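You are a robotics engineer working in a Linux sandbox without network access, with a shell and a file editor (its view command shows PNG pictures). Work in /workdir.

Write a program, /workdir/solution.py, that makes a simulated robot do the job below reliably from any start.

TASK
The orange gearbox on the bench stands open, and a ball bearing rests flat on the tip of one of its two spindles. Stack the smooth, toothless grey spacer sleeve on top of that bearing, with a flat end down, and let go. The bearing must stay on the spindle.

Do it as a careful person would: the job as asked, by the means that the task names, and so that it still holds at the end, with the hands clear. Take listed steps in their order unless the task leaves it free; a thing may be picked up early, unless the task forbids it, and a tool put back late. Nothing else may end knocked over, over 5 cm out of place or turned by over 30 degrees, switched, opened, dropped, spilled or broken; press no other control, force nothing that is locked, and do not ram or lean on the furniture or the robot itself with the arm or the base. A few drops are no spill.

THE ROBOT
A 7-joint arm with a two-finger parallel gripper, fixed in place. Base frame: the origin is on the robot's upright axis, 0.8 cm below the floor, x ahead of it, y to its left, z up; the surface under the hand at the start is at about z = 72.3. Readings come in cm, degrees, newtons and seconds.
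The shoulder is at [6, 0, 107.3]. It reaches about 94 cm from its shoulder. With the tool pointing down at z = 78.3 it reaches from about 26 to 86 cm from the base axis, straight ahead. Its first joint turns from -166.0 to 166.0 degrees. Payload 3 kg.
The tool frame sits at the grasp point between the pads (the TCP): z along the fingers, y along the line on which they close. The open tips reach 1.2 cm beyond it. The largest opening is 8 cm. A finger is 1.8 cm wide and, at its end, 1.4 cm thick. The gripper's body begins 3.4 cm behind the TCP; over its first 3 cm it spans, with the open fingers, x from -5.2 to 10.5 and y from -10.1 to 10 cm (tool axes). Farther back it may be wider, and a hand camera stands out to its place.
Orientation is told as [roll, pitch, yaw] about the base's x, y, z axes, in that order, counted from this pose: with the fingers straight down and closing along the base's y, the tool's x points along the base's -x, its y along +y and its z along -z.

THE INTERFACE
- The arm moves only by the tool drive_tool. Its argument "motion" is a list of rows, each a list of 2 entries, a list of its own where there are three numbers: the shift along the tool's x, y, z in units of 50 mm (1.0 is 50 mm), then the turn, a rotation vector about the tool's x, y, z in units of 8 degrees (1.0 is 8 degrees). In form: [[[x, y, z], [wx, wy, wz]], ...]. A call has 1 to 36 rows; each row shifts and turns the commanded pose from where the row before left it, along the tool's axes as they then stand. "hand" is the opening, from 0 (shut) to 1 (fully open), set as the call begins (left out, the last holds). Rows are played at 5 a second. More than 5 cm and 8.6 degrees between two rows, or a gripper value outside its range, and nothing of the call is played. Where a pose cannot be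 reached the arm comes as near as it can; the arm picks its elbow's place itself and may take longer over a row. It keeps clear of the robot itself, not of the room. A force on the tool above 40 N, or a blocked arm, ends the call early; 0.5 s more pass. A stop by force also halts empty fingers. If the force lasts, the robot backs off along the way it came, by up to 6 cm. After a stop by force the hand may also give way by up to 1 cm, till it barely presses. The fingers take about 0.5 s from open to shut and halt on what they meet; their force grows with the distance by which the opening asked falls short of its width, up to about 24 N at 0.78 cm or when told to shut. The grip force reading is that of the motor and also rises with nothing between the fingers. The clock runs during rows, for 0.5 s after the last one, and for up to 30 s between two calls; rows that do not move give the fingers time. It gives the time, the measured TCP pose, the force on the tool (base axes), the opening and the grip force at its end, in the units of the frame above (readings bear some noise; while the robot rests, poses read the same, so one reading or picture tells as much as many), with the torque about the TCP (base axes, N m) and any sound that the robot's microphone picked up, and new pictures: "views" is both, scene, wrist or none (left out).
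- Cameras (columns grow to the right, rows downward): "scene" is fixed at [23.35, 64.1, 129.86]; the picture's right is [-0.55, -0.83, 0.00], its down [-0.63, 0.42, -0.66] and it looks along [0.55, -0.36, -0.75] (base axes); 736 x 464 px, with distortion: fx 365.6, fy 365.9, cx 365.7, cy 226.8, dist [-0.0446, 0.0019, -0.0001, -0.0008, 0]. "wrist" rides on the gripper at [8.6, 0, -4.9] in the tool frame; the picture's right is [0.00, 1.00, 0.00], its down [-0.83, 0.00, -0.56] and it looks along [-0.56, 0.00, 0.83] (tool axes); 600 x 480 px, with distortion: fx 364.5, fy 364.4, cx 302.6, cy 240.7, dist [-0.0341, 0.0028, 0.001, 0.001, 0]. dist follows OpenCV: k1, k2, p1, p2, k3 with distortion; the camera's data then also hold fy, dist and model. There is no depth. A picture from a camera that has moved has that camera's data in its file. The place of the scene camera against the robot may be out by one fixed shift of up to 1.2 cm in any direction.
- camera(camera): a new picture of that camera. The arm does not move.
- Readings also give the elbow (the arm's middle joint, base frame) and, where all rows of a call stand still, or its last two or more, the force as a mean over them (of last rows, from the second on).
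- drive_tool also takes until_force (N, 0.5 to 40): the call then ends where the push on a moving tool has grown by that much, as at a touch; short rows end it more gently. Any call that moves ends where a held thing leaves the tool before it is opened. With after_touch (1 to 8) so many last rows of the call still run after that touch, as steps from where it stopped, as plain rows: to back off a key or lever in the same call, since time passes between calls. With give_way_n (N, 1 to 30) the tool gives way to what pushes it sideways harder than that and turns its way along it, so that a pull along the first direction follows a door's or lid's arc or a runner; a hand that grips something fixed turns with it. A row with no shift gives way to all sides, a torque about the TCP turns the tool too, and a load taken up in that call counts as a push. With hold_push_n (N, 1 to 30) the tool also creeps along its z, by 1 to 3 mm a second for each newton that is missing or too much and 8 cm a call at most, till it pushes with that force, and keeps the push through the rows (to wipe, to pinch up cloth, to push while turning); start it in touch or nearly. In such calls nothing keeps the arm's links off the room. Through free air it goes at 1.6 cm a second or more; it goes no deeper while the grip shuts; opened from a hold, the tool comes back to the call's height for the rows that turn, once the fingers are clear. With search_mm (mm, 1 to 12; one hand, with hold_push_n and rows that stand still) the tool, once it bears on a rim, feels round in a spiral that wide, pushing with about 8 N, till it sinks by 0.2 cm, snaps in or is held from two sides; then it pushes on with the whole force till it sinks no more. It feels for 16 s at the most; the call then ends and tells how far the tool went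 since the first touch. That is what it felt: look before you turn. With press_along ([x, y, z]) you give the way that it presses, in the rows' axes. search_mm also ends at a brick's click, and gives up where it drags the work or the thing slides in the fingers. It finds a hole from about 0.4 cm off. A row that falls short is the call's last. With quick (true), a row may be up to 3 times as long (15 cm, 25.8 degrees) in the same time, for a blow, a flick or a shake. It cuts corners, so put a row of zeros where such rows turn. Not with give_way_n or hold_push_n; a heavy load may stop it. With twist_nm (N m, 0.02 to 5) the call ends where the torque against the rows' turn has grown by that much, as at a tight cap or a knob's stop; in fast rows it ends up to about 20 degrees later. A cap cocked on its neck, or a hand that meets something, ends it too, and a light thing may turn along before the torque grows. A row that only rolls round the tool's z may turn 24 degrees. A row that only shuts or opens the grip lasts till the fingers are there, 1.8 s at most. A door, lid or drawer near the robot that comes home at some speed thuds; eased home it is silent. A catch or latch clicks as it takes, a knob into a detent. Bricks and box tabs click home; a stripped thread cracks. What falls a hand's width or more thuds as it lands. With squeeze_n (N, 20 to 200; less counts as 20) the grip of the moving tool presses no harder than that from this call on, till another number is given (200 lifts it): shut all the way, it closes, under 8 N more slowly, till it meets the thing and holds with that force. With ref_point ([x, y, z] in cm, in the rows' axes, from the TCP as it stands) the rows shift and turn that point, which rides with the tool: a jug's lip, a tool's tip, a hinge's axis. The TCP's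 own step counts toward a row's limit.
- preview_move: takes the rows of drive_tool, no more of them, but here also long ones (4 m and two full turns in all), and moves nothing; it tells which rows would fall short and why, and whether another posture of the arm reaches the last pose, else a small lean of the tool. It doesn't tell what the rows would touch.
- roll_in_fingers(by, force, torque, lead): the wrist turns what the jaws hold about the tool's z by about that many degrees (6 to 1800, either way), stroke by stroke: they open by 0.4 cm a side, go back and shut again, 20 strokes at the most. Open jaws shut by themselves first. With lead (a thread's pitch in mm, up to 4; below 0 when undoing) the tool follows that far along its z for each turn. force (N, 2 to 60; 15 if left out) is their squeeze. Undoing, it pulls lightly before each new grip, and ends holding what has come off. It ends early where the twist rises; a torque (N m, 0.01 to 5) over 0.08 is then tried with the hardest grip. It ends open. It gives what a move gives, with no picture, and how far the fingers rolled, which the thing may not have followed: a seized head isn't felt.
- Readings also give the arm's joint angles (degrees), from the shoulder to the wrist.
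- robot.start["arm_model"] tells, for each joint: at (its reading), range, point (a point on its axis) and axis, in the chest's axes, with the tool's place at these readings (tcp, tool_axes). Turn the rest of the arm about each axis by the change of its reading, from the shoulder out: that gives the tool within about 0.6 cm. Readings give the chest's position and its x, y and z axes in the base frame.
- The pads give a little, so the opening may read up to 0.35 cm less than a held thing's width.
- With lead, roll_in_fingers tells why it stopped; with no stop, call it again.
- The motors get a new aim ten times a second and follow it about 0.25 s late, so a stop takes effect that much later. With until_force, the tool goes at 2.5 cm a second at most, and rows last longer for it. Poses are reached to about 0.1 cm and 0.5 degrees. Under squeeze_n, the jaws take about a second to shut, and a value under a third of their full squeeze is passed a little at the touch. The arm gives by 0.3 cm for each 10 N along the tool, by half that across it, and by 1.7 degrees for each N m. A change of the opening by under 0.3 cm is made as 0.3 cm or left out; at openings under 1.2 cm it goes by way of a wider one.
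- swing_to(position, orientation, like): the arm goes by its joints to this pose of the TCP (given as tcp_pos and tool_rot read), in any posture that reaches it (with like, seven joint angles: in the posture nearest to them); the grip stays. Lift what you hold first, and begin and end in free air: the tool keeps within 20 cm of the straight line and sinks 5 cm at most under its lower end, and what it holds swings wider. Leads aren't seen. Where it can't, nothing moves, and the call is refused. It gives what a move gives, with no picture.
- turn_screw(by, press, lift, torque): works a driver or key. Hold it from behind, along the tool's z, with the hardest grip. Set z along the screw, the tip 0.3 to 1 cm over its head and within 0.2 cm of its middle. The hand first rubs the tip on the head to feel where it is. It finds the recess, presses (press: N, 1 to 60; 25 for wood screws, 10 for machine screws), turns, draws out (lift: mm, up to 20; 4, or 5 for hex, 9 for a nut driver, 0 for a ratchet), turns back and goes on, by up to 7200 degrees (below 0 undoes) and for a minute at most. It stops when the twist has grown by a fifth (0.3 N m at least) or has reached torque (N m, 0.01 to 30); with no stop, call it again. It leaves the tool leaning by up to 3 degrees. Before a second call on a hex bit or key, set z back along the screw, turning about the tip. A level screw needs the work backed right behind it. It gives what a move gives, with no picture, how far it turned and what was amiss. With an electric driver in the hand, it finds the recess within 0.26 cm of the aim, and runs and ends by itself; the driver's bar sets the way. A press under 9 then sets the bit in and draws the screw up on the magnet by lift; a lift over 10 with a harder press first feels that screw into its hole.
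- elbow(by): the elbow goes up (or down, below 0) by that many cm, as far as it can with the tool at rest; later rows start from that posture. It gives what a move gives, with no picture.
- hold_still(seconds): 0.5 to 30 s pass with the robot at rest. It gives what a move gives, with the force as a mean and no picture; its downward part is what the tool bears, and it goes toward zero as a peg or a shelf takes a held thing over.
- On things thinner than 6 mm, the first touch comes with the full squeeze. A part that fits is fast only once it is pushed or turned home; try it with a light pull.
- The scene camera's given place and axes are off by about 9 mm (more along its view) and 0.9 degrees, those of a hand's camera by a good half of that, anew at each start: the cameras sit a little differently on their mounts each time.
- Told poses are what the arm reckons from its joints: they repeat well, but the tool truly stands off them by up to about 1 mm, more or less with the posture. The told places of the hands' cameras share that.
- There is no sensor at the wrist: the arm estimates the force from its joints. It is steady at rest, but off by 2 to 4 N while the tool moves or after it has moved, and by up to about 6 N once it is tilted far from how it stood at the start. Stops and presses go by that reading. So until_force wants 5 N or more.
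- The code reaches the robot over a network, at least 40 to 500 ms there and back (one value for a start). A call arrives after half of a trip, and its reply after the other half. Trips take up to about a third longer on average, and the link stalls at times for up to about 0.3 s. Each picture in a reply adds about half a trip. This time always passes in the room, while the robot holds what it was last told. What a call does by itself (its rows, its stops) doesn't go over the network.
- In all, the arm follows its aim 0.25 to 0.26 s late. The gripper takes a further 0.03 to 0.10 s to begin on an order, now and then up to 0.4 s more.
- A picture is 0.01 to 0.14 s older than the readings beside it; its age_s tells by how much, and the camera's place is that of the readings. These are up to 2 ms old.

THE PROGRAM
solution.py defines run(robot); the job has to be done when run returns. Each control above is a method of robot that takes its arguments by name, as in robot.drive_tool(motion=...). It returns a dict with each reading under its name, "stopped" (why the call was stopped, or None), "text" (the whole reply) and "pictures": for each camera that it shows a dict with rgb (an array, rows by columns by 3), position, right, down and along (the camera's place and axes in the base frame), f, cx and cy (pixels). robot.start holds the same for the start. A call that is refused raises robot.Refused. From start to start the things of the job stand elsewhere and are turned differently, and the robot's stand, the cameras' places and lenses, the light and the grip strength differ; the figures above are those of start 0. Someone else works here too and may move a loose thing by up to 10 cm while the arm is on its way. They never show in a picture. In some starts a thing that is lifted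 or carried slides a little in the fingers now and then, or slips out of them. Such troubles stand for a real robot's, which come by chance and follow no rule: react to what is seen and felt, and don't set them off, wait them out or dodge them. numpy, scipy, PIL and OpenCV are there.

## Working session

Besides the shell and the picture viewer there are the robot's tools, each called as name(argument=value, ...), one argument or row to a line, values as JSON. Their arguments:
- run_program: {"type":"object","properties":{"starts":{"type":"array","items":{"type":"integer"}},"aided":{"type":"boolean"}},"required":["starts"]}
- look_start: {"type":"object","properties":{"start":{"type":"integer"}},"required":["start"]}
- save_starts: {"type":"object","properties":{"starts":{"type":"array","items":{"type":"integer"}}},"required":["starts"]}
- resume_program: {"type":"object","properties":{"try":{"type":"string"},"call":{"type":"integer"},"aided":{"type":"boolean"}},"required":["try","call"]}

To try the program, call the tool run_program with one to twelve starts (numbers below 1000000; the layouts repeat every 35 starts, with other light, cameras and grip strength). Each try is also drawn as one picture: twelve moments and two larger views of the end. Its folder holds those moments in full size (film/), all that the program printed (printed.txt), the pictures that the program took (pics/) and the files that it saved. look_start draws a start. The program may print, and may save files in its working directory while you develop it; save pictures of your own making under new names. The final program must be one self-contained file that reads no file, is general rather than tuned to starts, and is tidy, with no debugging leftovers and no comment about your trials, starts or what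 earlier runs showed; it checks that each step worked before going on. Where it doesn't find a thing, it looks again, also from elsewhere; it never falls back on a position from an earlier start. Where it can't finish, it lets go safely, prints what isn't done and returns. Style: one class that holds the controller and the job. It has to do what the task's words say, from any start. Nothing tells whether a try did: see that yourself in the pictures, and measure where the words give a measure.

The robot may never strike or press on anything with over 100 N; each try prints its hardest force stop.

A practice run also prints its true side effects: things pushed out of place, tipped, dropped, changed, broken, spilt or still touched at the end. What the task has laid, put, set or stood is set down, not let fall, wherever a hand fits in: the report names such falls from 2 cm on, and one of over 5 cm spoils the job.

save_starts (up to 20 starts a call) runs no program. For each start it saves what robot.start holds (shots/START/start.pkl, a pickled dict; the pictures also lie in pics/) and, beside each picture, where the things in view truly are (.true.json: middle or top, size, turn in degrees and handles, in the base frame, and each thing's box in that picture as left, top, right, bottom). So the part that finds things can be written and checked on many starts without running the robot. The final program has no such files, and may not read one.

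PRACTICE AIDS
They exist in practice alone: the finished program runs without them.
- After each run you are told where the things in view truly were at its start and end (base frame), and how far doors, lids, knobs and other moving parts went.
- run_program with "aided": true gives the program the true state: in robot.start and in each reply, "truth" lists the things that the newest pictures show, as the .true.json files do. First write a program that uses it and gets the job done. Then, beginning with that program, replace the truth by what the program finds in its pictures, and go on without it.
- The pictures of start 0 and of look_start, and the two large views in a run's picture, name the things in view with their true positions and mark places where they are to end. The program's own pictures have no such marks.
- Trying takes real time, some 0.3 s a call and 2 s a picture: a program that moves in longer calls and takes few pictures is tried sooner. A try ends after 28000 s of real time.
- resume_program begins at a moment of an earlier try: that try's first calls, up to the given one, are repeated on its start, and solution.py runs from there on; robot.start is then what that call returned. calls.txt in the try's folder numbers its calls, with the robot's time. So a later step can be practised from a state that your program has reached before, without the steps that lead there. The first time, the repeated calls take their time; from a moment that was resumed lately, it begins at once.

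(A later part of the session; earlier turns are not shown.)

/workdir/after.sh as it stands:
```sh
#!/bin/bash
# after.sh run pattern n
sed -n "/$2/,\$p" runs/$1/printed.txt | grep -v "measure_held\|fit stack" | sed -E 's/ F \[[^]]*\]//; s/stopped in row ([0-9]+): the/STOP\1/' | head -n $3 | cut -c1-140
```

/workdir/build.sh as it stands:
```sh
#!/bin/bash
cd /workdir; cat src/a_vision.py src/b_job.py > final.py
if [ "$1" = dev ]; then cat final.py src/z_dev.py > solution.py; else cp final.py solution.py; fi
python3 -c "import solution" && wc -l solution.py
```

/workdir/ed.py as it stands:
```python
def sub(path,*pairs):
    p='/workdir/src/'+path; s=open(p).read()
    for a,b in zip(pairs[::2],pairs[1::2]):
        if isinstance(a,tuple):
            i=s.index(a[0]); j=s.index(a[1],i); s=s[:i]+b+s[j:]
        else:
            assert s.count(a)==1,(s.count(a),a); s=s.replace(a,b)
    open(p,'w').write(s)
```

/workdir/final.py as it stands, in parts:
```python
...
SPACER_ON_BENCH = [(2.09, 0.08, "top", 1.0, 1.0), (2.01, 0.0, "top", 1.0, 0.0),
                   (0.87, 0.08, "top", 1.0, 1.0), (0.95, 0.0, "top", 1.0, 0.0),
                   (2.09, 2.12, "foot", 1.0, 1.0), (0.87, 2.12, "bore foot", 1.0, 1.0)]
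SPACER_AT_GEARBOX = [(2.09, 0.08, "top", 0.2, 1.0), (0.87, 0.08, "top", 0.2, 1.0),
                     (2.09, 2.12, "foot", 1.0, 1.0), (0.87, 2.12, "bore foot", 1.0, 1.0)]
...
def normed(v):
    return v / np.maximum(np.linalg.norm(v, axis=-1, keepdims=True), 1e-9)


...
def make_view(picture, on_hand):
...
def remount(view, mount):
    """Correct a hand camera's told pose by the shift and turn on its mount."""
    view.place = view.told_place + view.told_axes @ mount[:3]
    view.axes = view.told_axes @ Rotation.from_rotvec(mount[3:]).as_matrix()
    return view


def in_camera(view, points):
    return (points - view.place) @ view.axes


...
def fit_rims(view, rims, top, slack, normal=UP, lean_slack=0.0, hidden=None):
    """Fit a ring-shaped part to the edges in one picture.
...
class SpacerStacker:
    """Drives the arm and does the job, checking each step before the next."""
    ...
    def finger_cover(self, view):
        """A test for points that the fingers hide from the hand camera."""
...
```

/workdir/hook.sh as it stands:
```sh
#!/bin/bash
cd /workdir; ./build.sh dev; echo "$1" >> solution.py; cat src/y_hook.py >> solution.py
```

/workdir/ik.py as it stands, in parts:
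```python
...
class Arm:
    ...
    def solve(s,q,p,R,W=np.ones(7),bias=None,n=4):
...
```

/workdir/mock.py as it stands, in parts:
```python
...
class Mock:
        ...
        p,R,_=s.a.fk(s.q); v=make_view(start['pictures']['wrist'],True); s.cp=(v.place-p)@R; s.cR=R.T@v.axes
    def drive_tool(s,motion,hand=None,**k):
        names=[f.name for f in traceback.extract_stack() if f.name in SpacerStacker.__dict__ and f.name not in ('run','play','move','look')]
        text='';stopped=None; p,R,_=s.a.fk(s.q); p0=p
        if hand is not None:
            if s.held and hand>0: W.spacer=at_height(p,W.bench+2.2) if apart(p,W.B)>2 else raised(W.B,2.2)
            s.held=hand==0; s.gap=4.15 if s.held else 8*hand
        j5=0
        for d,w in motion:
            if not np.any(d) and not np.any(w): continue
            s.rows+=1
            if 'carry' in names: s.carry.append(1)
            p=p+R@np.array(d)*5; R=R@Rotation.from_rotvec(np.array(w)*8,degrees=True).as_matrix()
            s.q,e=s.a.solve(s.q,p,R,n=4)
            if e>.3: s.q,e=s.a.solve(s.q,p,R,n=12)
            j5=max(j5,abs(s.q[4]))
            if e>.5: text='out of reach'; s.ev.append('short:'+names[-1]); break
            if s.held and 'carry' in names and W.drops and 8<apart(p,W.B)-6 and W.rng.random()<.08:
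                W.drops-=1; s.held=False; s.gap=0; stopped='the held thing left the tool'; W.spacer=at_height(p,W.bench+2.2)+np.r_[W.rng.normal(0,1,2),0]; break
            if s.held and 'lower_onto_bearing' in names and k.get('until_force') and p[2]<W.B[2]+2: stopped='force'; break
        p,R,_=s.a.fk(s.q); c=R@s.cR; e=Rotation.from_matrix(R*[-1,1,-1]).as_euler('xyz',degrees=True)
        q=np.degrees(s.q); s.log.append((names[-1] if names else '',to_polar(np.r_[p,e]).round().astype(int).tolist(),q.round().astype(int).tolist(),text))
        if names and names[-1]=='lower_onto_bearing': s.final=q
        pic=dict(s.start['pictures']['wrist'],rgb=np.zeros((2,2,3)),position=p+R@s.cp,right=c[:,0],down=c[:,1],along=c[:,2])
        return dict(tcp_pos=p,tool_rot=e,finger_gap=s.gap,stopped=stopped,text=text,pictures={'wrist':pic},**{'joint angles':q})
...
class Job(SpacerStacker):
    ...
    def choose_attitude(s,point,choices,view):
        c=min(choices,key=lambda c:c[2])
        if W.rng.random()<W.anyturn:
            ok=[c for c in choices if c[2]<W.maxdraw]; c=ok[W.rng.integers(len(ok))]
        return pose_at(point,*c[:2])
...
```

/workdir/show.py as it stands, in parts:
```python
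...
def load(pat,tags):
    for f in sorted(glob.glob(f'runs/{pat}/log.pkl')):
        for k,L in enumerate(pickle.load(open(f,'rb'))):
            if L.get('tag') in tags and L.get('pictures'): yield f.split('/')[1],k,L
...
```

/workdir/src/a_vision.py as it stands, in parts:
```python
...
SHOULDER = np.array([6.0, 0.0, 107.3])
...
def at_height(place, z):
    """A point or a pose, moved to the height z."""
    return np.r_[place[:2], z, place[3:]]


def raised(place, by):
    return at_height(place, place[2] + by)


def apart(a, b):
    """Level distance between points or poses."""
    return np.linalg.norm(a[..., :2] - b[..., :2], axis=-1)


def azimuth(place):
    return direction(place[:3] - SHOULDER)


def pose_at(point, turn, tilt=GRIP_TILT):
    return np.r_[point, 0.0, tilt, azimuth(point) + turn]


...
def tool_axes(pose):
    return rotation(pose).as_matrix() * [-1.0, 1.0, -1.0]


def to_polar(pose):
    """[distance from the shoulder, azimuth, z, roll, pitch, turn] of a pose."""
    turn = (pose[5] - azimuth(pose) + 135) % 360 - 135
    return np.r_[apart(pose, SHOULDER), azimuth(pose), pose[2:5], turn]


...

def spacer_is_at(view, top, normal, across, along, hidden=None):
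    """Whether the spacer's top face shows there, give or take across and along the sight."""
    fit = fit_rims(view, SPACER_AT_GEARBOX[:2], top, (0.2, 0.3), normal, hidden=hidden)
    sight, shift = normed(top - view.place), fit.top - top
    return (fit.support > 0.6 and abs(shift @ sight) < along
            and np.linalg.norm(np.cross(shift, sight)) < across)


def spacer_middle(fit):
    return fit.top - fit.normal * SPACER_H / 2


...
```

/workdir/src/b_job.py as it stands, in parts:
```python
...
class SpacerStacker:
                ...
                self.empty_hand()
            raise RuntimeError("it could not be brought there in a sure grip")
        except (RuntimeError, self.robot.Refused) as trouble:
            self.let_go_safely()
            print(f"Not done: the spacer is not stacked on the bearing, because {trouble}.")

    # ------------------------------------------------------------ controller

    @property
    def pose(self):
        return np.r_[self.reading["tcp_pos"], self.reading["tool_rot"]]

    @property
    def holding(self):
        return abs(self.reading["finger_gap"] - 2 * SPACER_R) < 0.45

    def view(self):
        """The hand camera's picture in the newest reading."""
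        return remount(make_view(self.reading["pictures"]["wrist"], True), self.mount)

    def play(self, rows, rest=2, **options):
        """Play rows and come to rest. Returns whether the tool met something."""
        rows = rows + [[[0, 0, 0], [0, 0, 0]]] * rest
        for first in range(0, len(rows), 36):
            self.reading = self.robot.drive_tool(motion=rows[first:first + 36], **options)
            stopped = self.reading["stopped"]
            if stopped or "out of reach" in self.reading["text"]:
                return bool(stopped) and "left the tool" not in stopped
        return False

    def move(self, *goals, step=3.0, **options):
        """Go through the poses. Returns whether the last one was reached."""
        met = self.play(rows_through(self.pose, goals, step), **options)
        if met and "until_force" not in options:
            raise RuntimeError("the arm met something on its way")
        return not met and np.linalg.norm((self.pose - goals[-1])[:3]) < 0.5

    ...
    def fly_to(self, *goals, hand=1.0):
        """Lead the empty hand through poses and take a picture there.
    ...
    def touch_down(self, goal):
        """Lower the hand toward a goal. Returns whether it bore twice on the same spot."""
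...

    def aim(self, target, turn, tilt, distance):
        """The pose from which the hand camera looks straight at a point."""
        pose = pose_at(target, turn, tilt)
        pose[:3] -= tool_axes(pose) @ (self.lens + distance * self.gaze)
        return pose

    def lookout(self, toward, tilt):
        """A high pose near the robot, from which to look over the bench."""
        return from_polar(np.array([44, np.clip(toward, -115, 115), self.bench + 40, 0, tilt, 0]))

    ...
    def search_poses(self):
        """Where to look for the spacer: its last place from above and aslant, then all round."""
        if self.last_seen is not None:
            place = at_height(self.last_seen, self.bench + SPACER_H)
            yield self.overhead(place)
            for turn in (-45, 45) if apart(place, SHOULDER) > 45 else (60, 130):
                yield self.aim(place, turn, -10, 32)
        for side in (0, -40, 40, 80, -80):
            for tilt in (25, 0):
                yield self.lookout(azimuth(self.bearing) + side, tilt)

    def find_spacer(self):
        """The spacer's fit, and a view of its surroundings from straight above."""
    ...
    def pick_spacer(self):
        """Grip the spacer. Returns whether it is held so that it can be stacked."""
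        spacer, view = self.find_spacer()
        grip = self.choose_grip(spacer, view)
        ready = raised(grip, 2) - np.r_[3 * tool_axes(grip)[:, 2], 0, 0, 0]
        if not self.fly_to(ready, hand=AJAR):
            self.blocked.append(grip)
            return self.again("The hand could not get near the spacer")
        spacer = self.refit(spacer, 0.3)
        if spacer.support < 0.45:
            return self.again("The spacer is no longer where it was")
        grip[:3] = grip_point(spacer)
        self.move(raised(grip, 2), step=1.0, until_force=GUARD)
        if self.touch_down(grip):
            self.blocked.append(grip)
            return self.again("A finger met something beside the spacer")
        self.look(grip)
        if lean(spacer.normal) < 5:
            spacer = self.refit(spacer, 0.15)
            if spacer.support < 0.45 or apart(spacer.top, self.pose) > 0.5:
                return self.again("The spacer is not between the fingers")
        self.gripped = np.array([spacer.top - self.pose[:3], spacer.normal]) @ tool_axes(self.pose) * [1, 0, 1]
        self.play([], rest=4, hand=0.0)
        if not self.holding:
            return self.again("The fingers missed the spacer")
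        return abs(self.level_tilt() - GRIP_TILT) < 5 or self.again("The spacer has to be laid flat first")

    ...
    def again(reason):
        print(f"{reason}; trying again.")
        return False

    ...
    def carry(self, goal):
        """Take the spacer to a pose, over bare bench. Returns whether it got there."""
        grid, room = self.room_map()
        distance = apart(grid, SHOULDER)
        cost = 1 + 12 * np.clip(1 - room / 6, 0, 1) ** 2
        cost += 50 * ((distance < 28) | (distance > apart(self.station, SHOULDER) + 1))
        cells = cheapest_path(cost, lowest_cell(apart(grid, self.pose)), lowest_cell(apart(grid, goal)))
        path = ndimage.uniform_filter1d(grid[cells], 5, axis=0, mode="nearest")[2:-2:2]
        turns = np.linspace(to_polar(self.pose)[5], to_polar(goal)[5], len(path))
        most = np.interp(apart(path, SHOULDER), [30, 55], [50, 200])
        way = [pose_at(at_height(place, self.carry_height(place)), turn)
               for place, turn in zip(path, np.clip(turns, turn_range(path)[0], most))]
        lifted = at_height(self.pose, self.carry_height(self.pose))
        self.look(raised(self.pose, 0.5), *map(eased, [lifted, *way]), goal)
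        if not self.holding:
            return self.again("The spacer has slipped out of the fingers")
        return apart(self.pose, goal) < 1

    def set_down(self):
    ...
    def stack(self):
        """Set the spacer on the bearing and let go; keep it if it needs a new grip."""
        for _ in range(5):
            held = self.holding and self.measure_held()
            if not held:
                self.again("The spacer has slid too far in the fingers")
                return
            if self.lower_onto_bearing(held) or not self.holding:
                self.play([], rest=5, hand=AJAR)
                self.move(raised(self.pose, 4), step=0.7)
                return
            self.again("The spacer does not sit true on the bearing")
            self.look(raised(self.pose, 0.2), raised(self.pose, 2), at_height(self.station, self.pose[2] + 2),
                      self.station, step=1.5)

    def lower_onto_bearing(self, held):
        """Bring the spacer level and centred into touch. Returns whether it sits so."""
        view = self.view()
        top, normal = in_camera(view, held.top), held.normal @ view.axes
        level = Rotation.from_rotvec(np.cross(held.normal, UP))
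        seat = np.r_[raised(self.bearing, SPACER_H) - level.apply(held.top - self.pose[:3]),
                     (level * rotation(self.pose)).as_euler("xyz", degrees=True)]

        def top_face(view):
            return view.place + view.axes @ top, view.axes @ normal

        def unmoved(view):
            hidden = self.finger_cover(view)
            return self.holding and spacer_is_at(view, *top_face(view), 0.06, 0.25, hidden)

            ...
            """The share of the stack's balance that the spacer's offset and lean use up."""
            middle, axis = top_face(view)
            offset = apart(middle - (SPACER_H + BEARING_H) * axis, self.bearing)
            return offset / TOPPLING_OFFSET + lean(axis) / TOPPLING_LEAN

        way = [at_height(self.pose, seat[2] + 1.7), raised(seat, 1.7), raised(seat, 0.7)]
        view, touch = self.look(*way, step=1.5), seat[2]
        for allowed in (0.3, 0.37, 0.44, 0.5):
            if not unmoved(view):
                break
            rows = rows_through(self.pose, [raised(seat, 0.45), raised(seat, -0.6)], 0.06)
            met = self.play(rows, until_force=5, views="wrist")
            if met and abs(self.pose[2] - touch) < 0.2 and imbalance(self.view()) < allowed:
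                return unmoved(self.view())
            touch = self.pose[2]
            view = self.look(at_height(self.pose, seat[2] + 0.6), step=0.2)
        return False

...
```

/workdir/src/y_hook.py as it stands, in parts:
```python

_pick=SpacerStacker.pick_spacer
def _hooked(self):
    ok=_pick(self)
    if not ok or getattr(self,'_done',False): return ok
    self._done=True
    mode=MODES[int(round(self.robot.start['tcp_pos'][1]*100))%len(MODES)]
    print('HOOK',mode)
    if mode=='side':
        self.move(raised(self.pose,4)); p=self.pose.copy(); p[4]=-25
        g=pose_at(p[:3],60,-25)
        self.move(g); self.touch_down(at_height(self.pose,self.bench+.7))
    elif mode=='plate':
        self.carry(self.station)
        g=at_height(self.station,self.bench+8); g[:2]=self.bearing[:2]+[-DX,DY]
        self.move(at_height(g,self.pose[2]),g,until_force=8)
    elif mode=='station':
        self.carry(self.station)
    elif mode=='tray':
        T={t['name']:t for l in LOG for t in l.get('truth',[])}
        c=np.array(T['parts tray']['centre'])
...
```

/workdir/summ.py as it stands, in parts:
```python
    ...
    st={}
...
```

```bash
cd /workdir && python3 summ.py '016*' | grep -v "^   "; ./after.sh 016_start16 HOOK 22; echo ...; tail -n 27 runs/016_start16/printed.txt | cut -c1-150
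```

```text
016_start12  ['has to be laid flat first', 'HOOK side', 'Done: the spacer stands on the bearing, and the hand is clea']
016_start16 SHORT ['has to be laid flat first', 'HOOK side', 'does not sit true on the bearing', 'does not sit true on the bearing', 'does not sit true on the bearing', 'does not sit true on the bearing', 'does not sit true on the bearing', 'does not sit true on the bearing', 'does not sit true on the bearing', 'does not sit true on the bearing', 'does not sit true on the bearing', 'does not sit true on the bearing', 'has slipped out of the fingers', 'has slipped out of the fingers', 'is no longer where it was', 'does not sit true on the bearing', 'does not sit true on the bearing', 'Not done: the spacer is not stacked on the bearing, because ']
016_start20  ['is no longer where it was', 'has to be laid flat first', 'HOOK side', 'Done: the spacer stands on the bearing, and the hand is clea']
HOOK side
56.7 move 4 [32.83, 26.63, 77.43] [0.0, 39.6, 102.1] gap 0.0 STOP4 held thing left the tool; the commanded pose is  
60.7 move 17 [32.86, 26.66, 77.47] [0.0, -38.1, 154.8] gap 0.0  
62.5  4 [32.85, 26.65, 77.46] [0.0, -38.1, 154.7] gap 7.96  
64.1 empty_hand 4 [32.85, 26.65, 77.46] [0.0, -38.1, 154.7] gap 5.58  
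66.3 empty_hand/move 8 [32.79, 26.61, 85.72] [0.0, -38.1, 154.7] gap 5.58  
71.3 fly_to/move 21 [33.72, 29.83, 88.34] [-0.3, 29.7, 73.8] gap 7.96  
72.7 fly_to/move 4 [33.71, 29.83, 88.35] [0.1, 30.4, 74.0] gap 7.96  
    fit pick_spacer/find_spacer spacer sup 0.99 moved [-0.   -0.14  0.62] lean [0. 0.] ERR [0.09, -0.06, 0.39, 0]
76.4 fly_to/move 14 [31.99, 27.17, 85.82] [0.1, 30.0, 15.7] gap 5.58  
81.0 fly_to/move 9 [32.11, 27.1, 77.37] [0.0, 30.0, 15.2] gap 5.58  
    fit pick_spacer/refit spacer sup 0.76 moved [-0.12  0.07 -0.43] lean [0. 0.] ERR [-0.03, 0.01, -0.05, 0]
83.3 pick_spacer/move 5 [30.44, 26.86, 74.93] [0.1, 30.0, 15.2] gap 5.58  
87.7 pick_spacer/touch_down 19 [30.47, 26.87, 72.91] [0.1, 30.0, 15.7] gap 5.58  
89.1 look/move 4 [30.47, 26.8, 72.9] [0.1, 30.0, 15.7] gap 5.58  
    fit pick_spacer/refit spacer sup 0.88 moved [ 0.01  0.01 -0.07] lean [0. 0.] ERR [-0.02, 0.02, -0.11, 0]
90.8 pick_spacer 4 [30.46, 26.8, 72.89] [0.1, 30.0, 15.4] gap 4.15  
99.0 look/move 36 [54.89, 33.54, 78.88] [0.0, 8.0, 179.7] gap 4.15  
101.7 look/move 12 [61.59, 32.87, 82.08] [0.5, 25.5, -155.7] gap 4.15  SHORT
104.1 look/move 14 [69.62, 31.73, 82.16] [0.9, 27.9, -156.0] gap 4.15  SHORT
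    AT True across 0.005 along -0.03 e 4.104 lean 2.40 dz 1.83
112.1 stack/lower_onto_bearing 36 [71.72, 31.26, 81.48] [1.1, 28.3, -156.4] gap 4.11  
...
    fit stack/lower_onto_bearing spacer sup 1.00 moved [0.02 0.01 0.08] lean [-0.1  0.2] ERR [0.04, -0.06, 0.01, 0]
    AT True across 0.014 along -0.08 e 0.112 lean 0.21 dz 0.66
682.6 stack/lower_onto_bearing 25 [73.48, 30.61, 80.79] [0.8, 28.1, -156.8] F [0.4, 0.1, 0.9] gap 4.11 stopped in row 16: the force on the tool change
685.0 look/move 5 [73.56, 30.71, 81.14] [0.8, 28.1, -156.8] F [-0.45, -0.28, -1.87] gap 4.11  
    fit stack/lower_onto_bearing spacer sup 1.00 moved [-0.08 -0.04 -0.15] lean [0.2 0.4] ERR [-0.04, -0.13, -0.07, 2]
    AT True across 0.008 along 0.18 e 0.104 lean 0.50 dz 0.61
688.8 stack/lower_onto_bearing 24 [73.51, 30.7, 80.78] [0.8, 28.1, -156.8] F [-0.5, 0.2, -0.7] gap 4.11 stopped in row 16: the force on the tool chang
691.1 look/move 5 [73.49, 30.58, 81.12] [0.7, 28.2, -156.8] F [0.49, -0.2, -1.29] gap 4.11  
    fit stack/lower_onto_bearing spacer sup 1.00 moved [-0.07 -0.04 -0.15] lean [0.2 0.4] ERR [-0.01, -0.08, -0.08, 2]
    AT True across 0.008 along 0.17 e 0.075 lean 0.46 dz 0.60
695.0 stack/lower_onto_bearing 22 [73.56, 30.66, 80.77] [0.8, 28.1, -156.8] F [-1.1, 0.0, 0.5] gap 4.11 stopped in row 16: the force on the tool chang
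697.5 look/move 5 [73.53, 30.78, 81.21] [0.8, 28.1, -156.7] F [-0.49, 0.35, -0.88] gap 4.11  
    fit stack/lower_onto_bearing spacer sup 1.00 moved [-0.08 -0.04 -0.15] lean [0.2 0.5] ERR [-0.04, -0.04, -0.1, 2]
    AT True across 0.009 along 0.17 e 0.193 lean 0.51 dz 0.68
701.1 stack/lower_onto_bearing 25 [73.59, 30.62, 80.76] [0.8, 28.2, -156.8] F [-0.8, 0.4, 2.3] gap 4.11 stopped in row 15: the force on the tool chang
    fit stack/lower_onto_bearing spacer sup 1.00 moved [-0.07 -0.04 -0.14] lean [0.2 0.4] ERR [0.01, -0.01, -0.15, 2]
    AT True across 0.007 along 0.17 e 0.066 lean 0.48 dz 0.22
703.0 stack 5 [73.59, 30.62, 80.76] [0.8, 28.2, -156.8] F [-0.91, 0.43, 2.39] gap 5.61  
705.1 stack/move 8 [73.58, 30.61, 84.75] [0.8, 28.2, -156.8] F [-0.83, 1.53, -0.09] gap 5.61  
706.7 look/move 5 [73.55, 30.5, 87.31] [0.0, 30.1, -155.8] F [-0.69, 0.26, 0.01] gap 5.61  
    fit stack_stands spacer sup 0.17 moved [-0.05 -0.14  0.56] lean [0. 0.] ERR [-2.83, -1.35, 3.04, 89]
    AT False across 0.271 along -0.51 e 0.000 lean 0.00 dz 0.00
    fit stack_stands ball sup 0.21 moved [-0.32 -0.24 -0.18] lean [0. 0.] ERR [-3.3, 2.75, 0.3, 90]
708.2 let_go_safely/empty_hand 4 [73.55, 30.5, 87.31] [0.0, 30.1, -155.8] F [-0.73, 0.33, -0.23] gap 5.61  
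709.4 empty_hand/move 3 [73.55, 30.5, 87.31] [0.0, 30.1, -155.8] F [-0.73, 0.31, -0.24] gap 5.61  
Not done: the spacer is not stacked on the bearing, because the bearing has come off its spindle.
                                                                                                                                                      
```

```bash
cd /workdir && cat > joints.py <<'E'
import pickle,sys; sys.path.insert(0,'src')
from a_vision import *
L=pickle.load(open(f'/workdir/runs/{sys.argv[1]}/log.pkl','rb'))
for l in L:
    if float(sys.argv[2])<=l['clock']<=float(sys.argv[3]): print(l['clock'],l['tag'][-18:],to_polar(np.r_[l['tcp_pos'],l['tool_rot']]).round().astype(int).tolist(),[round(x) for x in l['joint angles']],'SHORT'*('out of reach' in l['text']))
E
python3 joints.py 016_start16 54 105; grep -v "measure_held ball" runs/016_start16/printed.txt | tail -n 36 | head -n 11 | cut -c1-150
```

```text
55.6 pick_spacer [38, 45, 73, 0, 40, 57] [61, 32, -6, 136, -35, 47, -15] 
56.7 move [38, 45, 77, 0, 40, 57] [61, 24, -5, 138, -33, 52, -18] 
60.7 move [38, 45, 77, 0, -38, 110] [-31, 42, 55, 145, -8, 36, -123] 
62.5  [38, 45, 77, 0, -38, 110] [-31, 42, 55, 145, -8, 36, -123] 
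64.1 empty_hand [38, 45, 77, 0, -38, 110] [-31, 42, 55, 145, -8, 36, -123] 
66.3 empty_hand/move [38, 45, 86, 0, -38, 110] [-47, 32, 74, 148, 0, 46, -124] 
71.3 fly_to/move [41, 47, 88, 0, 30, 27] [-77, -15, 129, 135, 0, 62, -24] 
72.7 fly_to/move [41, 47, 88, 0, 30, 27] [-77, -16, 129, 135, 0, 63, -24] 
76.4 fly_to/move [38, 46, 86, 0, 30, -31] [-83, -16, 125, 140, 28, 63, 4] 
81.0 fly_to/move [38, 46, 77, 0, 30, -31] [-91, -32, 136, 137, 43, 58, -7] 
83.3 pick_spacer/move [36, 48, 75, 0, 30, -33] [-91, -34, 139, 138, 48, 55, -9] 
87.7 _spacer/touch_down [36, 48, 73, 0, 30, -32] [-93, -38, 141, 137, 50, 54, -12] 
89.1 look/move [36, 48, 73, 0, 30, -32] [-93, -38, 141, 137, 50, 54, -12] 
90.8 pick_spacer [36, 48, 73, 0, 30, -32] [-94, -37, 142, 137, 50, 54, -11] 
99.0 look/move [59, 34, 79, 0, 8, 145] [-112, -38, 150, 120, 33, 24, -166] 
101.7 look/move [65, 31, 82, 0, 26, 174] [-128, -37, 164, 118, 45, 2, -208] SHORT
104.1 look/move [71, 27, 82, 1, 28, 177] [-134, -44, 164, 105, 42, 6, -208] SHORT
    AT True across 0.015 along -0.09 e 0.100 lean 0.82 dz 0.57
670.7 stack/lower_onto_bearing 23 [73.59, 30.75, 80.63] [1.0, 28.0, -156.3] F [1.0, 1.5, 1.9] gap 4.11 stopped in row 15: the force on the tool change
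672.7 look/move 6 [73.6, 30.78, 81.14] [1.0, 28.0, -156.3] F [-1.38, 0.37, -1.69] gap 4.11  
The spacer does not sit true on the bearing; trying again.
675.1 look/move 16 [66.49, 32.39, 83.33] [1.1, 28.6, -156.2] F [0.5, -0.1, -0.6] gap 4.11  SHORT
    fit stack/measure_held spacer sup 0.95 moved [ 0.01 -0.09 -0.42] lean [-0.3  0.5] ERR [0.02, 0.0, -0.06, 1]
    fit stack/measure_held spacer sup 0.95 moved [ 0.   -0.09  0.08] lean [-0.3  0.5] ERR [0.02, 0.0, -0.06, 1]
    fit stack/measure_held spacer sup 0.95 moved [ 0.   -0.09  0.58] lean [-0.3  0.6] ERR [0.02, 0.0, -0.06, 1]
678.7 look/move 10 [73.62, 30.6, 81.22] [0.6, 28.6, -156.5] F [0.16, 0.63, -0.85] gap 4.11  
    fit stack/lower_onto_bearing spacer sup 1.00 moved [0.02 0.01 0.08] lean [-0.1  0.2] ERR [0.04, -0.06, 0.01, 0]
    AT True across 0.014 along -0.08 e 0.112 lean 0.21 dz 0.66
```

```bash
cd /workdir && cat > t9.py <<'E'
import sys,pickle,glob; sys.path.insert(0,'src')
from final import *
def hid(l,v):
    j=SpacerStacker.__new__(SpacerStacker); j.reading=l; return j.finger_cover(v)
M={'top':SPACER_AT_GEARBOX[:2],'bench':SPACER_ON_BENCH[:4],'top1':[(2.09,.08,'top',1,1),(.87,.08,'top',1,1)],'cham':[(2.01,0,'top',1,0),(.95,0,'top',1,0),(2.09,.08,'top',.2,1),(.87,.08,'top',.2,1)]}
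for d in sorted(glob.glob('runs/01[01236]*')):
    L=pickle.load(open(d+'/log.pkl','rb')); F=pickle.load(open(d+'/fits.pkl','rb'))
    ks=sorted({f['k'] for f in F if 'measure_held' in f['who']})
    for k in ks[-4:]:
        h=max([f for f in F if f['k']==k and f['key']=='spacer'] or [None],key=lambda f:f['sup'] if f else 0)
        nx=[f['k'] for f in F if k<f['k']<k+3 and 'lower' in f['who']]
        if not h or not nx: continue
        v0=remount(make_view(L[k]['pictures']['wrist'],True),L[k]['mount']); top,n=in_camera(v0,h['top']),h['normal']@v0.axes; s=normed(top)
        o=''
        for name,m in M.items():
            r=[]
            for kk in (k,nx[0]):
                v=remount(make_view(L[kk]['pictures']['wrist'],True),L[k]['mount'])
                r.append(in_camera(v,fit_rims(v,m,v.place+v.axes@top,(.2,.3),v.axes@n,hidden=hid(L[kk],v)).top)-top)
            o+=' | %s %5.2f %5.2f %.3f'%(name,r[1]@s,(r[1]-r[0])@s,np.linalg.norm(np.cross(r[1]-r[0],s)))
        print('%-12s'%d[5:],'%3d'%k,o)
E
./build.sh; python3 t9.py
```

```text
925 solution.py
011_start1    19  | top  0.04  0.11 0.142 | bench  0.00  0.06 0.146 | top1  0.02  0.17 0.135 | cham  0.01  0.06 0.150
011_start15   26  | top -0.05  0.02 0.012 | bench  0.02  0.18 0.049 | top1 -0.11  0.11 0.006 | cham  0.01  0.14 0.041
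011_start30   27  | top -0.00  0.07 0.007 | bench -0.07  0.02 0.010 | top1 -0.03  0.09 0.002 | cham -0.04  0.04 0.020
011_start9    72  | top -0.05 -0.01 0.009 | bench -0.07  0.01 0.004 | top1 -0.07  0.01 0.004 | cham -0.05  0.00 0.013
012_start1    26  | top -0.03  0.04 0.009 | bench -0.06 -0.02 0.009 | top1 -0.04  0.11 0.006 | cham -0.09 -0.05 0.019
012_start10   18  | top -0.10 -0.09 0.014 | bench -0.14 -0.02 0.012 | top1 -0.12 -0.10 0.026 | cham -0.10 -0.00 0.013
012_start11   20  | top  0.24  0.27 0.206 | bench  0.28  0.37 0.244 | top1  0.21  0.34 0.218 | cham  0.26  0.34 0.240
012_start11   64  | top  0.15  0.26 0.084 | bench  0.12  0.22 0.080 | top1  0.13  0.24 0.087 | cham  0.13  0.23 0.075
012_start11   66  | top -0.06  0.10 0.001 | bench -0.10 -0.01 0.009 | top1 -0.09  0.10 0.007 | cham -0.09  0.01 0.013
012_start23   18  | top -0.04  0.11 0.004 | bench -0.09  0.01 0.009 | top1 -0.06  0.13 0.003 | cham -0.08  0.02 0.014
012_start3    19  | top -0.11  0.02 0.018 | bench -0.14  0.13 0.010 | top1 -0.14  0.01 0.003 | cham -0.12  0.14 0.004
012_start30   19  | top -0.02  0.06 0.007 | bench -0.09  0.01 0.009 | top1 -0.06  0.06 0.001 | cham -0.06  0.03 0.020
013_start12   32  | top -0.05  0.09 0.005 | bench -0.07  0.01 0.004 | top1 -0.06  0.11 0.008 | cham -0.06  0.00 0.006
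013_start16   34  | top -0.05 -0.03 0.015 | bench -0.07  0.01 0.008 | top1 -0.03 -0.02 0.013 | cham -0.06 -0.01 0.003
013_start18   66  | top -0.10 -0.00 0.013 | bench -0.11  0.05 0.019 | top1 -0.13 -0.01 0.014 | cham -0.07  0.08 0.032
016_start12   31  | top -0.09  0.00 0.004 | bench -0.08 -0.00 0.002 | top1 -0.12 -0.02 0.005 | cham -0.05  0.02 0.006
016_start16  138  | top -0.01 -0.01 0.004 | bench -0.07  0.00 0.005 | top1  0.00  0.00 0.005 | cham -0.07 -0.01 0.007
016_start16  181  | top -0.08 -0.06 0.019 | bench -0.11 -0.05 0.017 | top1 -0.08 -0.05 0.024 | cham -0.09 -0.06 0.017
016_start16  191  | top -0.07 -0.07 0.013 | bench -0.10 -0.04 0.007 | top1 -0.08 -0.05 0.022 | cham -0.09 -0.05 0.013
016_start16  201  | top -0.08 -0.08 0.014 | bench -0.11 -0.06 0.008 | top1 -0.09 -0.07 0.021 | cham -0.12 -0.08 0.008
016_start20   41  | top -0.07  0.06 0.003 | bench -0.09  0.00 0.001 | top1 -0.11  0.03 0.003 | cham  0.10 -0.00 0.004
```

```bash
cd /workdir && python3 - <<'E'
from ed import sub
sub('a_vision.py',
('def spacer_is_at(','def spacer_middle'),
'''def spacer_is_at(view, top, normal, aside, beyond, hidden=None):
    """Whether the spacer's top face shows at a place, or at most so far aside or beyond."""
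    fit = fit_rims(view, SPACER_AT_GEARBOX[:2], top, (0.2, 0.3), normal, hidden=hidden)
    sight, shift = normed(top - view.place), fit.top - top
    return (fit.support > 0.6 and -0.5 < shift @ sight < beyond
            and np.linalg.norm(np.cross(shift, sight)) < aside)


''')
sub('b_job.py',
'''    def view(self):''','''    @property
    def fell_short(self):
        return "out of reach" in self.reading["text"]

    def view(self):''',
'if stopped or "out of reach" in self.reading["text"]:','if stopped or self.fell_short:',
'''        return apart(self.pose, goal) < 1
''','''        return not self.fell_short or self.again("The arm cannot get there in this posture")
''',
'''    def aim(self,''','''    def untangle(self):
        """If the shoulder has turned over, swing back to the usual posture, high up."""
        pose = self.lookout(azimuth(self.pose), 22)
        if abs(self.reading["joint angles"][2]) > 70 and self.fly_to(pose):
            self.reading = self.robot.swing_to(
                position=pose[:3].tolist(), orientation=pose[3:].tolist(),
                like=[float(azimuth(pose)), -5, 0, 116, 0, 92, 0])

    def aim(self,''',
'''        spacer, view = self.find_spacer()
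''','''        self.untangle()
        spacer, view = self.find_spacer()
''',
'''        for _ in range(5):
            held =''','''        for attempt in range(5):
            held =''','self.lower_onto_bearing(held) or','self.lower_onto_bearing(held, 0.05 + 0.015 * attempt) or',
'def lower_onto_bearing(self, held):','def lower_onto_bearing(self, held, slack):',
'*top_face(view), 0.06, 0.25, hidden','*top_face(view), 0.055, slack, hidden',
'''            if not unmoved(view):
''','''            if self.fell_short or not unmoved(view):
''')
E
./build.sh; grep "72\.7\| 66\.3" runs/016_start16/calls.txt; cat >> solution.py <<'E'

def run(robot):
    job=SpacerStacker(robot)
    def show(t):
        l=job.reading; print(t,l['clock'],l['tcp_pos'],l['tool_rot'],[round(x) for x in l['joint angles']],l['elbow'],l['finger_gap'],l['text'].splitlines()[-1][:150])
    show('start'); job.untangle(); show('swing'); job.move(raised(job.pose,-10)); show('down')
E
sed -i 's/ok=\[c for c in choices if c\[2\]<W.maxdraw\];/ok=[c for c in choices if c[2]<W.maxdraw] or [c];/' mock.py
```

```text
938 solution.py
21 66.3 s drive_tool
23 72.7 s drive_tool
200 672.7 s drive_tool
```

resume_program(
  try="016_start16",
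  call=23,
)

```text
start 16: the program ran to its end; ended at 83 s after 4 calls; force stops 0; side effects: none; picture: runs/017_start16/film.png
truly, at the start (base frame, cm): twenty-two millimetre bearing spacer middle [32.9, 26.7, 72.1], turned -76.0 degrees; ball bearing middle [73.4, 30.5, 77.7], turned -179.0 degrees; reducer pinion middle [54.1, 46.4, 72.2], turned -179.0 degrees; parts tray middle [54.1, 46.4, 72.2], turned -89.0 degrees; new spur gear middle [52.5, 28.4, 71.9], turned -179.0 degrees
truly, at the end (base frame, cm): twenty-two millimetre bearing spacer middle [30.5, 26.8, 72.1], turned -68.0 degrees; ball bearing middle [73.4, 30.5, 77.7], turned -179.0 degrees; new spur gear middle [52.5, 28.4, 71.9], turned -179.0 degrees; twenty-four-tooth timing pulley middle [53.7, 18.4, 71.9], turned -179.0 degrees; reducer pinion middle [54.1, 46.4, 72.2], turned -179.0 degrees; parts tray middle [54.1, 46.4, 72.2], turned -89.0 degrees; shaft coupling middle [53.9, 9.4, 72.9], turned -179.0 degrees; sockets drawer middle [38.1, 28.2, 59.4], slid to 0.0 (shut 0.0, open 33.6)
truly, parts that move: click wrench setting dial turns from 0 (shut) to 120 (open) degrees: 0 at the start, 0 to 0 on the way, 0 at the end; click wrench turns from 0 (shut) to 32 (open) degrees: -0 at the start, -0 to -0 on the way, -0 at the end; belt pluck button slides from 0 (shut) to 4 (open) mm: -0 at the start, -0 to -0 on the way, -0 at the end; sockets drawer slides from 0 (shut) to 336 (open) mm: 0 at the start, 0 to 0 on the way, 0 at the end; fingers drawer slides from 0 (shut) to 336 (open) mm: 0 at the start, 0 to 0 on the way, 0 at the end
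start 72.7 [33.71, 29.84, 88.36] [0.1, 30.4, 74.0] [-77, -16, 129, 135, 0, 63, -24] [9.29, 14.7, 136.31] 7.96 chest axes: [[1.0, 0.0, 0.0], [0.0, 1.0, 0.0], [0.0, 0.0, 1.0]]
swing 81.4 [35.94, 32.28, 112.02] [0.2, 21.9, 47.3] [44, -6, 3, 116, 0, 92, 0] [8.99, 3.49, 139.6] 7.96 chest axes: [[1.0, 0.0, 0.0], [0.0, 1.0, 0.0], [0.0, 0.0, 1.0]]
down 83.2 [35.94, 32.15, 102.0] [0.2, 21.9, 47.3] [43, -2, 4, 126, 0, 78, 0] [10.81, 5.19, 139.2] 7.96 chest axes: [[1.0, 0.0, 0.0], [0.0, 1.0, 0.0], [0.0, 0.0, 1.0]]
```

```bash
cd /workdir && python3 - <<'E'
s=open('mock.py').read()
s=s.replace("    def drive_tool(s,","""    def swing_to(s,position,orientation,like):
        s.ev.append('swing:untangle'); s.q,e=s.a.solve(np.radians(like),np.array(position),tool_axes(np.r_[position,orientation]),n=20); return s.drive_tool([])
    def drive_tool(s,""")
open('mock.py','w').write(s)
E
WILD=1 python3 mock.py 250 0.5 1.99
```

```text
done 250 of 250 first short Counter({'swing:untangle': 9, 'short:fly_to': 5, 'short:carry': 4}) rows 487.0 carry 57.0
j3 [ 25.  39.  46. 161.] j5 [51. 71. 77. 92.]
failed [] short [(0, 'fly_to'), (4, 'carry'), (10, 'untangle'), (23, 'carry'), (28, 'fly_to'), (32, 'untangle'), (40, 'untangle'), (52, 'fly_to'), (59, 'untangle'), (79, 'fly_to'), (89, 'fly_to'), (92, 'untangle'), (94, 'carry'), (139, 'untangle'), (144, 'untangle')]
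```

```bash
cd /workdir && for s in 0 4 23 28 52 79 89 94; do echo == $s; WILD=1 python3 mock.py $s .5 1.99 3 | head -n 4; done
```

```text
== 0
measure_bearing [71, 33, 83, 0, 30, 180] [28, 41, 2, 110, -17, 0, -166] 
fly_to [30, 60, 89, 0, 30, 9] [64, -6, -2, 153, -4, 63, -4] 
fly_to [30, 60, 89, 0, 30, 9] [64, -6, -2, 153, -4, 63, -4] 
fly_to [26, 36, 93, 0, -2, 73] [88, -84, -71, 173, -69, 85, -27] out of reach
== 4
touch_down [30, 59, 74, 0, 30, 10] [164, -56, -118, 145, -65, 69, 38] 
pick_spacer [30, 59, 74, 0, 30, 10] [164, -56, -118, 145, -65, 69, 38] 
pick_spacer [30, 59, 74, 0, 30, 10] [164, -56, -118, 145, -65, 69, 38] 
carry [70, 37, 79, 0, 8, 154] [164, -92, -99, 89, -99, 78, -116] out of reach
== 23
touch_down [32, 71, 74, 0, 30, 10] [-38, -50, 124, 143, 53, 57, -45] 
pick_spacer [32, 71, 74, 0, 30, 10] [-38, -50, 124, 143, 53, 57, -45] 
pick_spacer [32, 71, 74, 0, 30, 10] [-38, -50, 124, 143, 53, 57, -45] 
carry [61, 50, 84, 1, 13, 185] [-106, -30, 158, 122, 30, 19, -206] out of reach
== 28
fly_to [34, 45, 90, 0, 28, 27] [46, -3, 4, 149, -11, 60, -14] 
fly_to [31, 42, 90, 0, 30, 9] [43, -5, 1, 152, -4, 64, -5] 
fly_to [31, 42, 90, 0, 30, 9] [43, -5, 1, 152, -4, 64, -5] 
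fly_to [25, 16, 94, 0, -6, 80] [65, -87, -71, 174, -67, 85, -37] out of reach
== 52
measure_bearing [80, 52, 83, 0, 30, 180] [25, 60, 33, 81, -61, 23, -144] 
fly_to [30, 60, 89, 0, 30, 9] [23, -9, 39, 154, 2, 62, -9] 
fly_to [30, 60, 89, 0, 30, 9] [23, -9, 39, 154, 2, 62, -9] 
fly_to [26, 38, 93, 0, 2, 65] [-12, -72, 68, 173, 64, 74, -108] out of reach
== 79
fly_to [35, -4, 90, 0, 27, 32] [6, -2, -5, 148, -14, 59, -17] 
fly_to [31, -8, 90, 0, 30, 9] [2, -5, -8, 151, -5, 64, -4] 
fly_to [31, -8, 90, 0, 30, 9] [2, -5, -8, 151, -5, 64, -4] 
fly_to [25, -34, 94, 0, -6, 80] [16, -89, -71, 174, -68, 87, -36] out of reach
== 89
fly_to [30, 72, 89, 0, 30, 9] [26, -8, 48, 153, 2, 62, -10] 
fly_to [30, 72, 89, 0, 30, 9] [26, -8, 48, 153, 2, 62, -10] 
fly_to [30, 72, 89, 0, 30, 9] [26, -8, 48, 153, 2, 62, -10] 
fly_to [26, 48, 93, 0, -2, 73] [-6, -81, 69, 174, 70, 84, -121] out of reach
== 94
pick_spacer [28, 56, 73, 0, 30, 19] [-21, -99, 113, 146, 87, 98, -65] 
pick_spacer [28, 56, 73, 0, 30, 19] [-21, -99, 113, 146, 87, 98, -65] 
carry [67, 58, 78, 0, 8, 162] [-62, -97, 96, 98, 101, 77, -200] 
carry [72, 60, 80, 0, 8, 174] [-67, -96, 94, 87, 100, 79, -209] out of reach
```

```bash
cd /workdir && python3 - <<'E'
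from ed import sub
sub('b_job.py',
'''            for turn in (-45, 45) if apart(place, SHOULDER) > 45 else (60, 130):
                yield self.aim(place, turn, -10, 32)
''','''            for turn in (45, -45):
                yield self.aim(place, turn, -10 if apart(place, SHOULDER) > 46 else 75, 32)
''')
sub('y_hook.py','g[4]=40','g[4]=48; g[5]=azimuth(g)+40',
'pose_at(self.pose[:3],85,15),pose_at(self.pose[:3],110,-38),until_force=10)','pose_at(self.pose[:3],70,15),pose_at(self.pose[:3],TURN,-24)); self.touch_down(at_height(self.pose,self.bench+.7))')
E
./build.sh; WILD=1 python3 mock.py 200 0.5 1.99; ./hook.sh "MODES=['side']; TURN=70"
```

```text
938 solution.py
done 199 of 200 first short Counter({'short:fly_to': 11, 'swing:untangle': 5, 'short:carry': 4}) rows 466.5 carry 57.0
j3 [29. 47. 52. 57.] j5 [57. 81. 88. 97.]
failed [17] short [(6, 'fly_to'), (17, 'fly_to'), (19, 'carry'), (32, 'untangle'), (36, 'fly_to'), (40, 'untangle'), (59, 'fly_to'), (63, 'carry'), (64, 'fly_to'), (96, 'untangle'), (102, 'fly_to'), (104, 'fly_to'), (108, 'fly_to'), (118, 'carry'), (139, 'untangle')]
973 solution.py
```

run_program(
  starts=[24,32],
  aided=true,
)

```text
start 24: the program ran to its end; ended at 214 s after 69 calls; force stops 0; side effects: spacer tipped; picture: runs/018_start24/film.png
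truly, at the start (base frame, cm): twenty-two millimetre bearing spacer middle [46.4, 40.7, 71.6], turned 151.0 degrees; ball bearing middle [67.7, 46.4, 77.3], turned -174.0 degrees; shaft coupling middle [38.9, 4.1, 72.5], turned -174.0 degrees; twenty-four-tooth timing pulley middle [38.0, 13.1, 71.5], turned -174.0 degrees; gripper finger middle [51.4, -7.7, 72.3], turned -83.0 degrees; gripper finger middle [56.7, -7.2, 72.3], turned -84.0 degrees; new spur gear middle [36.0, 22.9, 71.5], turned -174.0 degrees; encoder battery middle [54.3, -21.1, 73.0], turned -77.0 degrees; belt pluck button middle [70.2, 6.3, 72.7], slid to -0.0 (shut 0.0, open 0.4); encoder battery middle [54.8, -26.4, 73.0], turned -96.0 degrees; tension carriage middle [77.5, -1.4, 73.8], slid to 0.0 (shut -0.4, open 0.4)
truly, at the end (base frame, cm): twenty-two millimetre bearing spacer middle [67.7, 46.4, 79.1], turned 103.0 degrees; ball bearing middle [67.7, 46.4, 77.3], turned -174.0 degrees; reducer pinion middle [35.1, 40.8, 71.8], turned -178.0 degrees; parts tray middle [34.9, 40.8, 71.8], turned -88.0 degrees; reducer cover middle [86.4, 50.1, 72.3], turned -84.0 degrees; new spur gear middle [36.0, 22.9, 71.5], turned -174.0 degrees; thumb screw middle [86.9, 65.9, 71.7], turned -178.0 degrees; wiping cloth middle [87.9, 26.8, 70.6], its own corners [[80.8, 34.6, 70.6], [80.2, 20.5, 70.5], [94.6, 19.1, 70.6], [95.4, 33.7, 70.8]], 100% lying open; twenty-four-tooth timing pulley middle [38.0, 13.1, 71.5], turned -174.0 degrees
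truly, parts that move: belt pluck button slides from 0 (shut) to 4 (open) mm: -0 at the start, -0 to -0 on the way, -0 at the end; tension carriage slides from -4 (shut) to 4 (open) mm: 0 at the start, 0 to 0 on the way, 0 at the end; click wrench turns from 0 (shut) to 32 (open) degrees: -0 at the start, -0 to -0 on the way, -0 at the end

start 32: the program ran to its end; ended at 194 s after 61 calls; force stops 0; side effects: spacer tipped; picture: runs/018_start32/film.png
truly, at the start (base frame, cm): twenty-two millimetre bearing spacer middle [32.0, 40.2, 72.0], turned 37.0 degrees; ball bearing middle [71.5, 35.9, 77.7], turned -179.0 degrees; shaft coupling middle [51.9, 11.4, 72.9], turned -179.0 degrees; twenty-four-tooth timing pulley middle [51.8, 20.4, 71.9], turned -179.0 degrees; new spur gear middle [50.6, 30.4, 71.9], turned -179.0 degrees; belt pluck button middle [70.7, -4.4, 73.2], slid to -0.0 (shut 0.0, open 0.4); gripper finger middle [50.8, -16.7, 72.7], turned -87.0 degrees; gripper finger middle [56.1, -16.6, 72.7], turned -89.0 degrees
truly, at the end (base frame, cm): twenty-two millimetre bearing spacer middle [71.5, 35.8, 79.5], turned 134.0 degrees; ball bearing middle [71.5, 35.9, 77.7], turned -179.0 degrees; click wrench setting dial middle [77.7, 54.5, 92.6], turned to 0.0 degrees (shut 0.0, open 120.0); new spur gear middle [50.6, 30.4, 71.9], turned -179.0 degrees; click wrench middle [76.6, 56.4, 94.3], turned to -0.0 degrees (shut 0.0, open 32.0); reducer pinion middle [52.3, 48.4, 72.2], turned -179.0 degrees; parts tray middle [52.3, 48.4, 72.2], turned -89.0 degrees; twenty-four-tooth timing pulley middle [51.8, 20.4, 71.9], turned -179.0 degrees; shaft coupling middle [51.9, 11.4, 72.9], turned -179.0 degrees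; reducer cover middle [90.5, 38.0, 72.7], turned -89.0 degrees; thumb screw middle [92.2, 53.7, 72.2], turned 177.0 degrees; wiping cloth middle [90.0, 14.6, 71.0], its own corners [[83.6, 23.0, 71.0], [81.8, 9.0, 70.9], [96.0, 6.4, 71.0], [98.0, 20.9, 71.2]], 100% lying open
truly, parts that move: belt pluck button slides from 0 (shut) to 4 (open) mm: -0 at the start, -0 to -0 on the way, -0 at the end; click wrench setting dial turns from 0 (shut) to 120 (open) degrees: 0 at the start, 0 to 0 on the way, 0 at the end; click wrench turns from 0 (shut) to 32 (open) degrees: -0 at the start, -0 to -0 on the way, -0 at the end; sockets drawer slides from 0 (shut) to 336 (open) mm: 0 at the start, 0 to 0 on the way, 0 at the end
```

```bash
cd /workdir && python3 summ.py '018*' | grep -v "^   "; ./after.sh 018_start24 HOOK 36 | grep "fit\|^[A-Z]\|STOP\|set_down"; ./after.sh 018_start32 HOOK 36 | grep "fit\|^[A-Z]\|STOP\|set_down"
```

```text
018_start24  ['has to be laid flat first', 'HOOK side', 'has to be laid flat first', 'is no longer where it was', 'Done: the spacer stands on the bearing, and the hand is clea']
018_start32  ['has to be laid flat first', 'HOOK side', 'has to be laid flat first', 'Done: the spacer stands on the bearing, and the hand is clea']
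HOOK side
69.8 touch_down 36 [46.36, 40.76, 73.12] [0.2, -23.8, 115.4] gap 4.12 STOP36 force on the tool changed by as much as was ask 
71.3 touch_down 18 [46.36, 40.74, 73.12] [0.2, -23.8, 115.4] gap 4.12 STOP4 force on the tool changed by as much as was aske 
    fit pick_spacer/find_spacer spacer sup 0.86 moved [-0.02  0.11 -0.09] lean [ 26.4 -50.8] ERR [0.08, 0.03, -0.03, 92]
    fit pick_spacer/refit spacer sup 0.72 moved [-0.08 -0.06  0.08] lean [ 25.8 -51.1] ERR [0.01, -0.03, 0.06, 92]
The spacer has to be laid flat first; trying again.
121.5 set_down/move 9 [50.96, 30.55, 75.01] [0.2, -15.0, 104.0] gap 4.16  
127.1 set_down/touch_down 34 [51.01, 30.52, 72.63] [0.2, -15.0, 104.0] gap 4.16 STOP24 force on the tool changed by as much as was ask 
128.7 set_down/touch_down 14 [51.0, 30.5, 72.63] [0.2, -15.0, 104.0] gap 4.16 STOP4 force on the tool changed by as much as was aske 
    fit pick_spacer/find_spacer spacer sup 0.76 moved [0.04 0.01 0.41] lean [0. 0.] ERR [0.02, 0.02, 0.45, 180]
    fit pick_spacer/refit spacer sup 0.07 moved [ 0.1  -0.24  0.06] lean [0. 0.] ERR [5.42, -6.92, 0.5, 180]
The spacer is no longer where it was; trying again.
HOOK side
68.3 touch_down 36 [32.04, 40.15, 73.55] [-0.1, -24.3, 126.7] gap 4.08 STOP36 force on the tool changed by as much as was ask 
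69.8 touch_down 19 [32.04, 40.14, 73.55] [-0.1, -24.2, 126.7] gap 4.08 STOP4 force on the tool changed by as much as was aske 
    fit pick_spacer/find_spacer spacer sup 0.88 moved [ 0.03  0.1  -0.15] lean [ 33.9 -46.2] ERR [0.01, 0.18, -0.12, 88]
    fit pick_spacer/find_spacer spacer sup 0.82 moved [-0.01  0.5  -0.27] lean [-25.5  -2.4] ERR [1.16, -1.1, -0.5, 88]
    fit pick_spacer/refit spacer sup 0.73 moved [ 0.05 -0.26  0.26] lean [ 34.3 -45.9] ERR [0.05, -0.09, 0.11, 88]
The spacer has to be laid flat first; trying again.
120.5 set_down/move 9 [37.83, 31.32, 75.39] [0.0, -15.0, 114.5] gap 4.15  
125.8 set_down/touch_down 34 [37.83, 31.37, 73.12] [0.0, -14.9, 114.5] gap 4.15 STOP23 force on the tool changed by as much as was ask 
127.2 set_down/touch_down 15 [37.82, 31.36, 73.12] [0.0, -14.9, 114.5] gap 4.15 STOP4 force on the tool changed by as much as was aske 
    fit pick_spacer/find_spacer spacer sup 0.75 moved [ 0.13 -0.04 -0.11] lean [0. 0.] ERR [0.06, 0.05, -0.08, 180]
```

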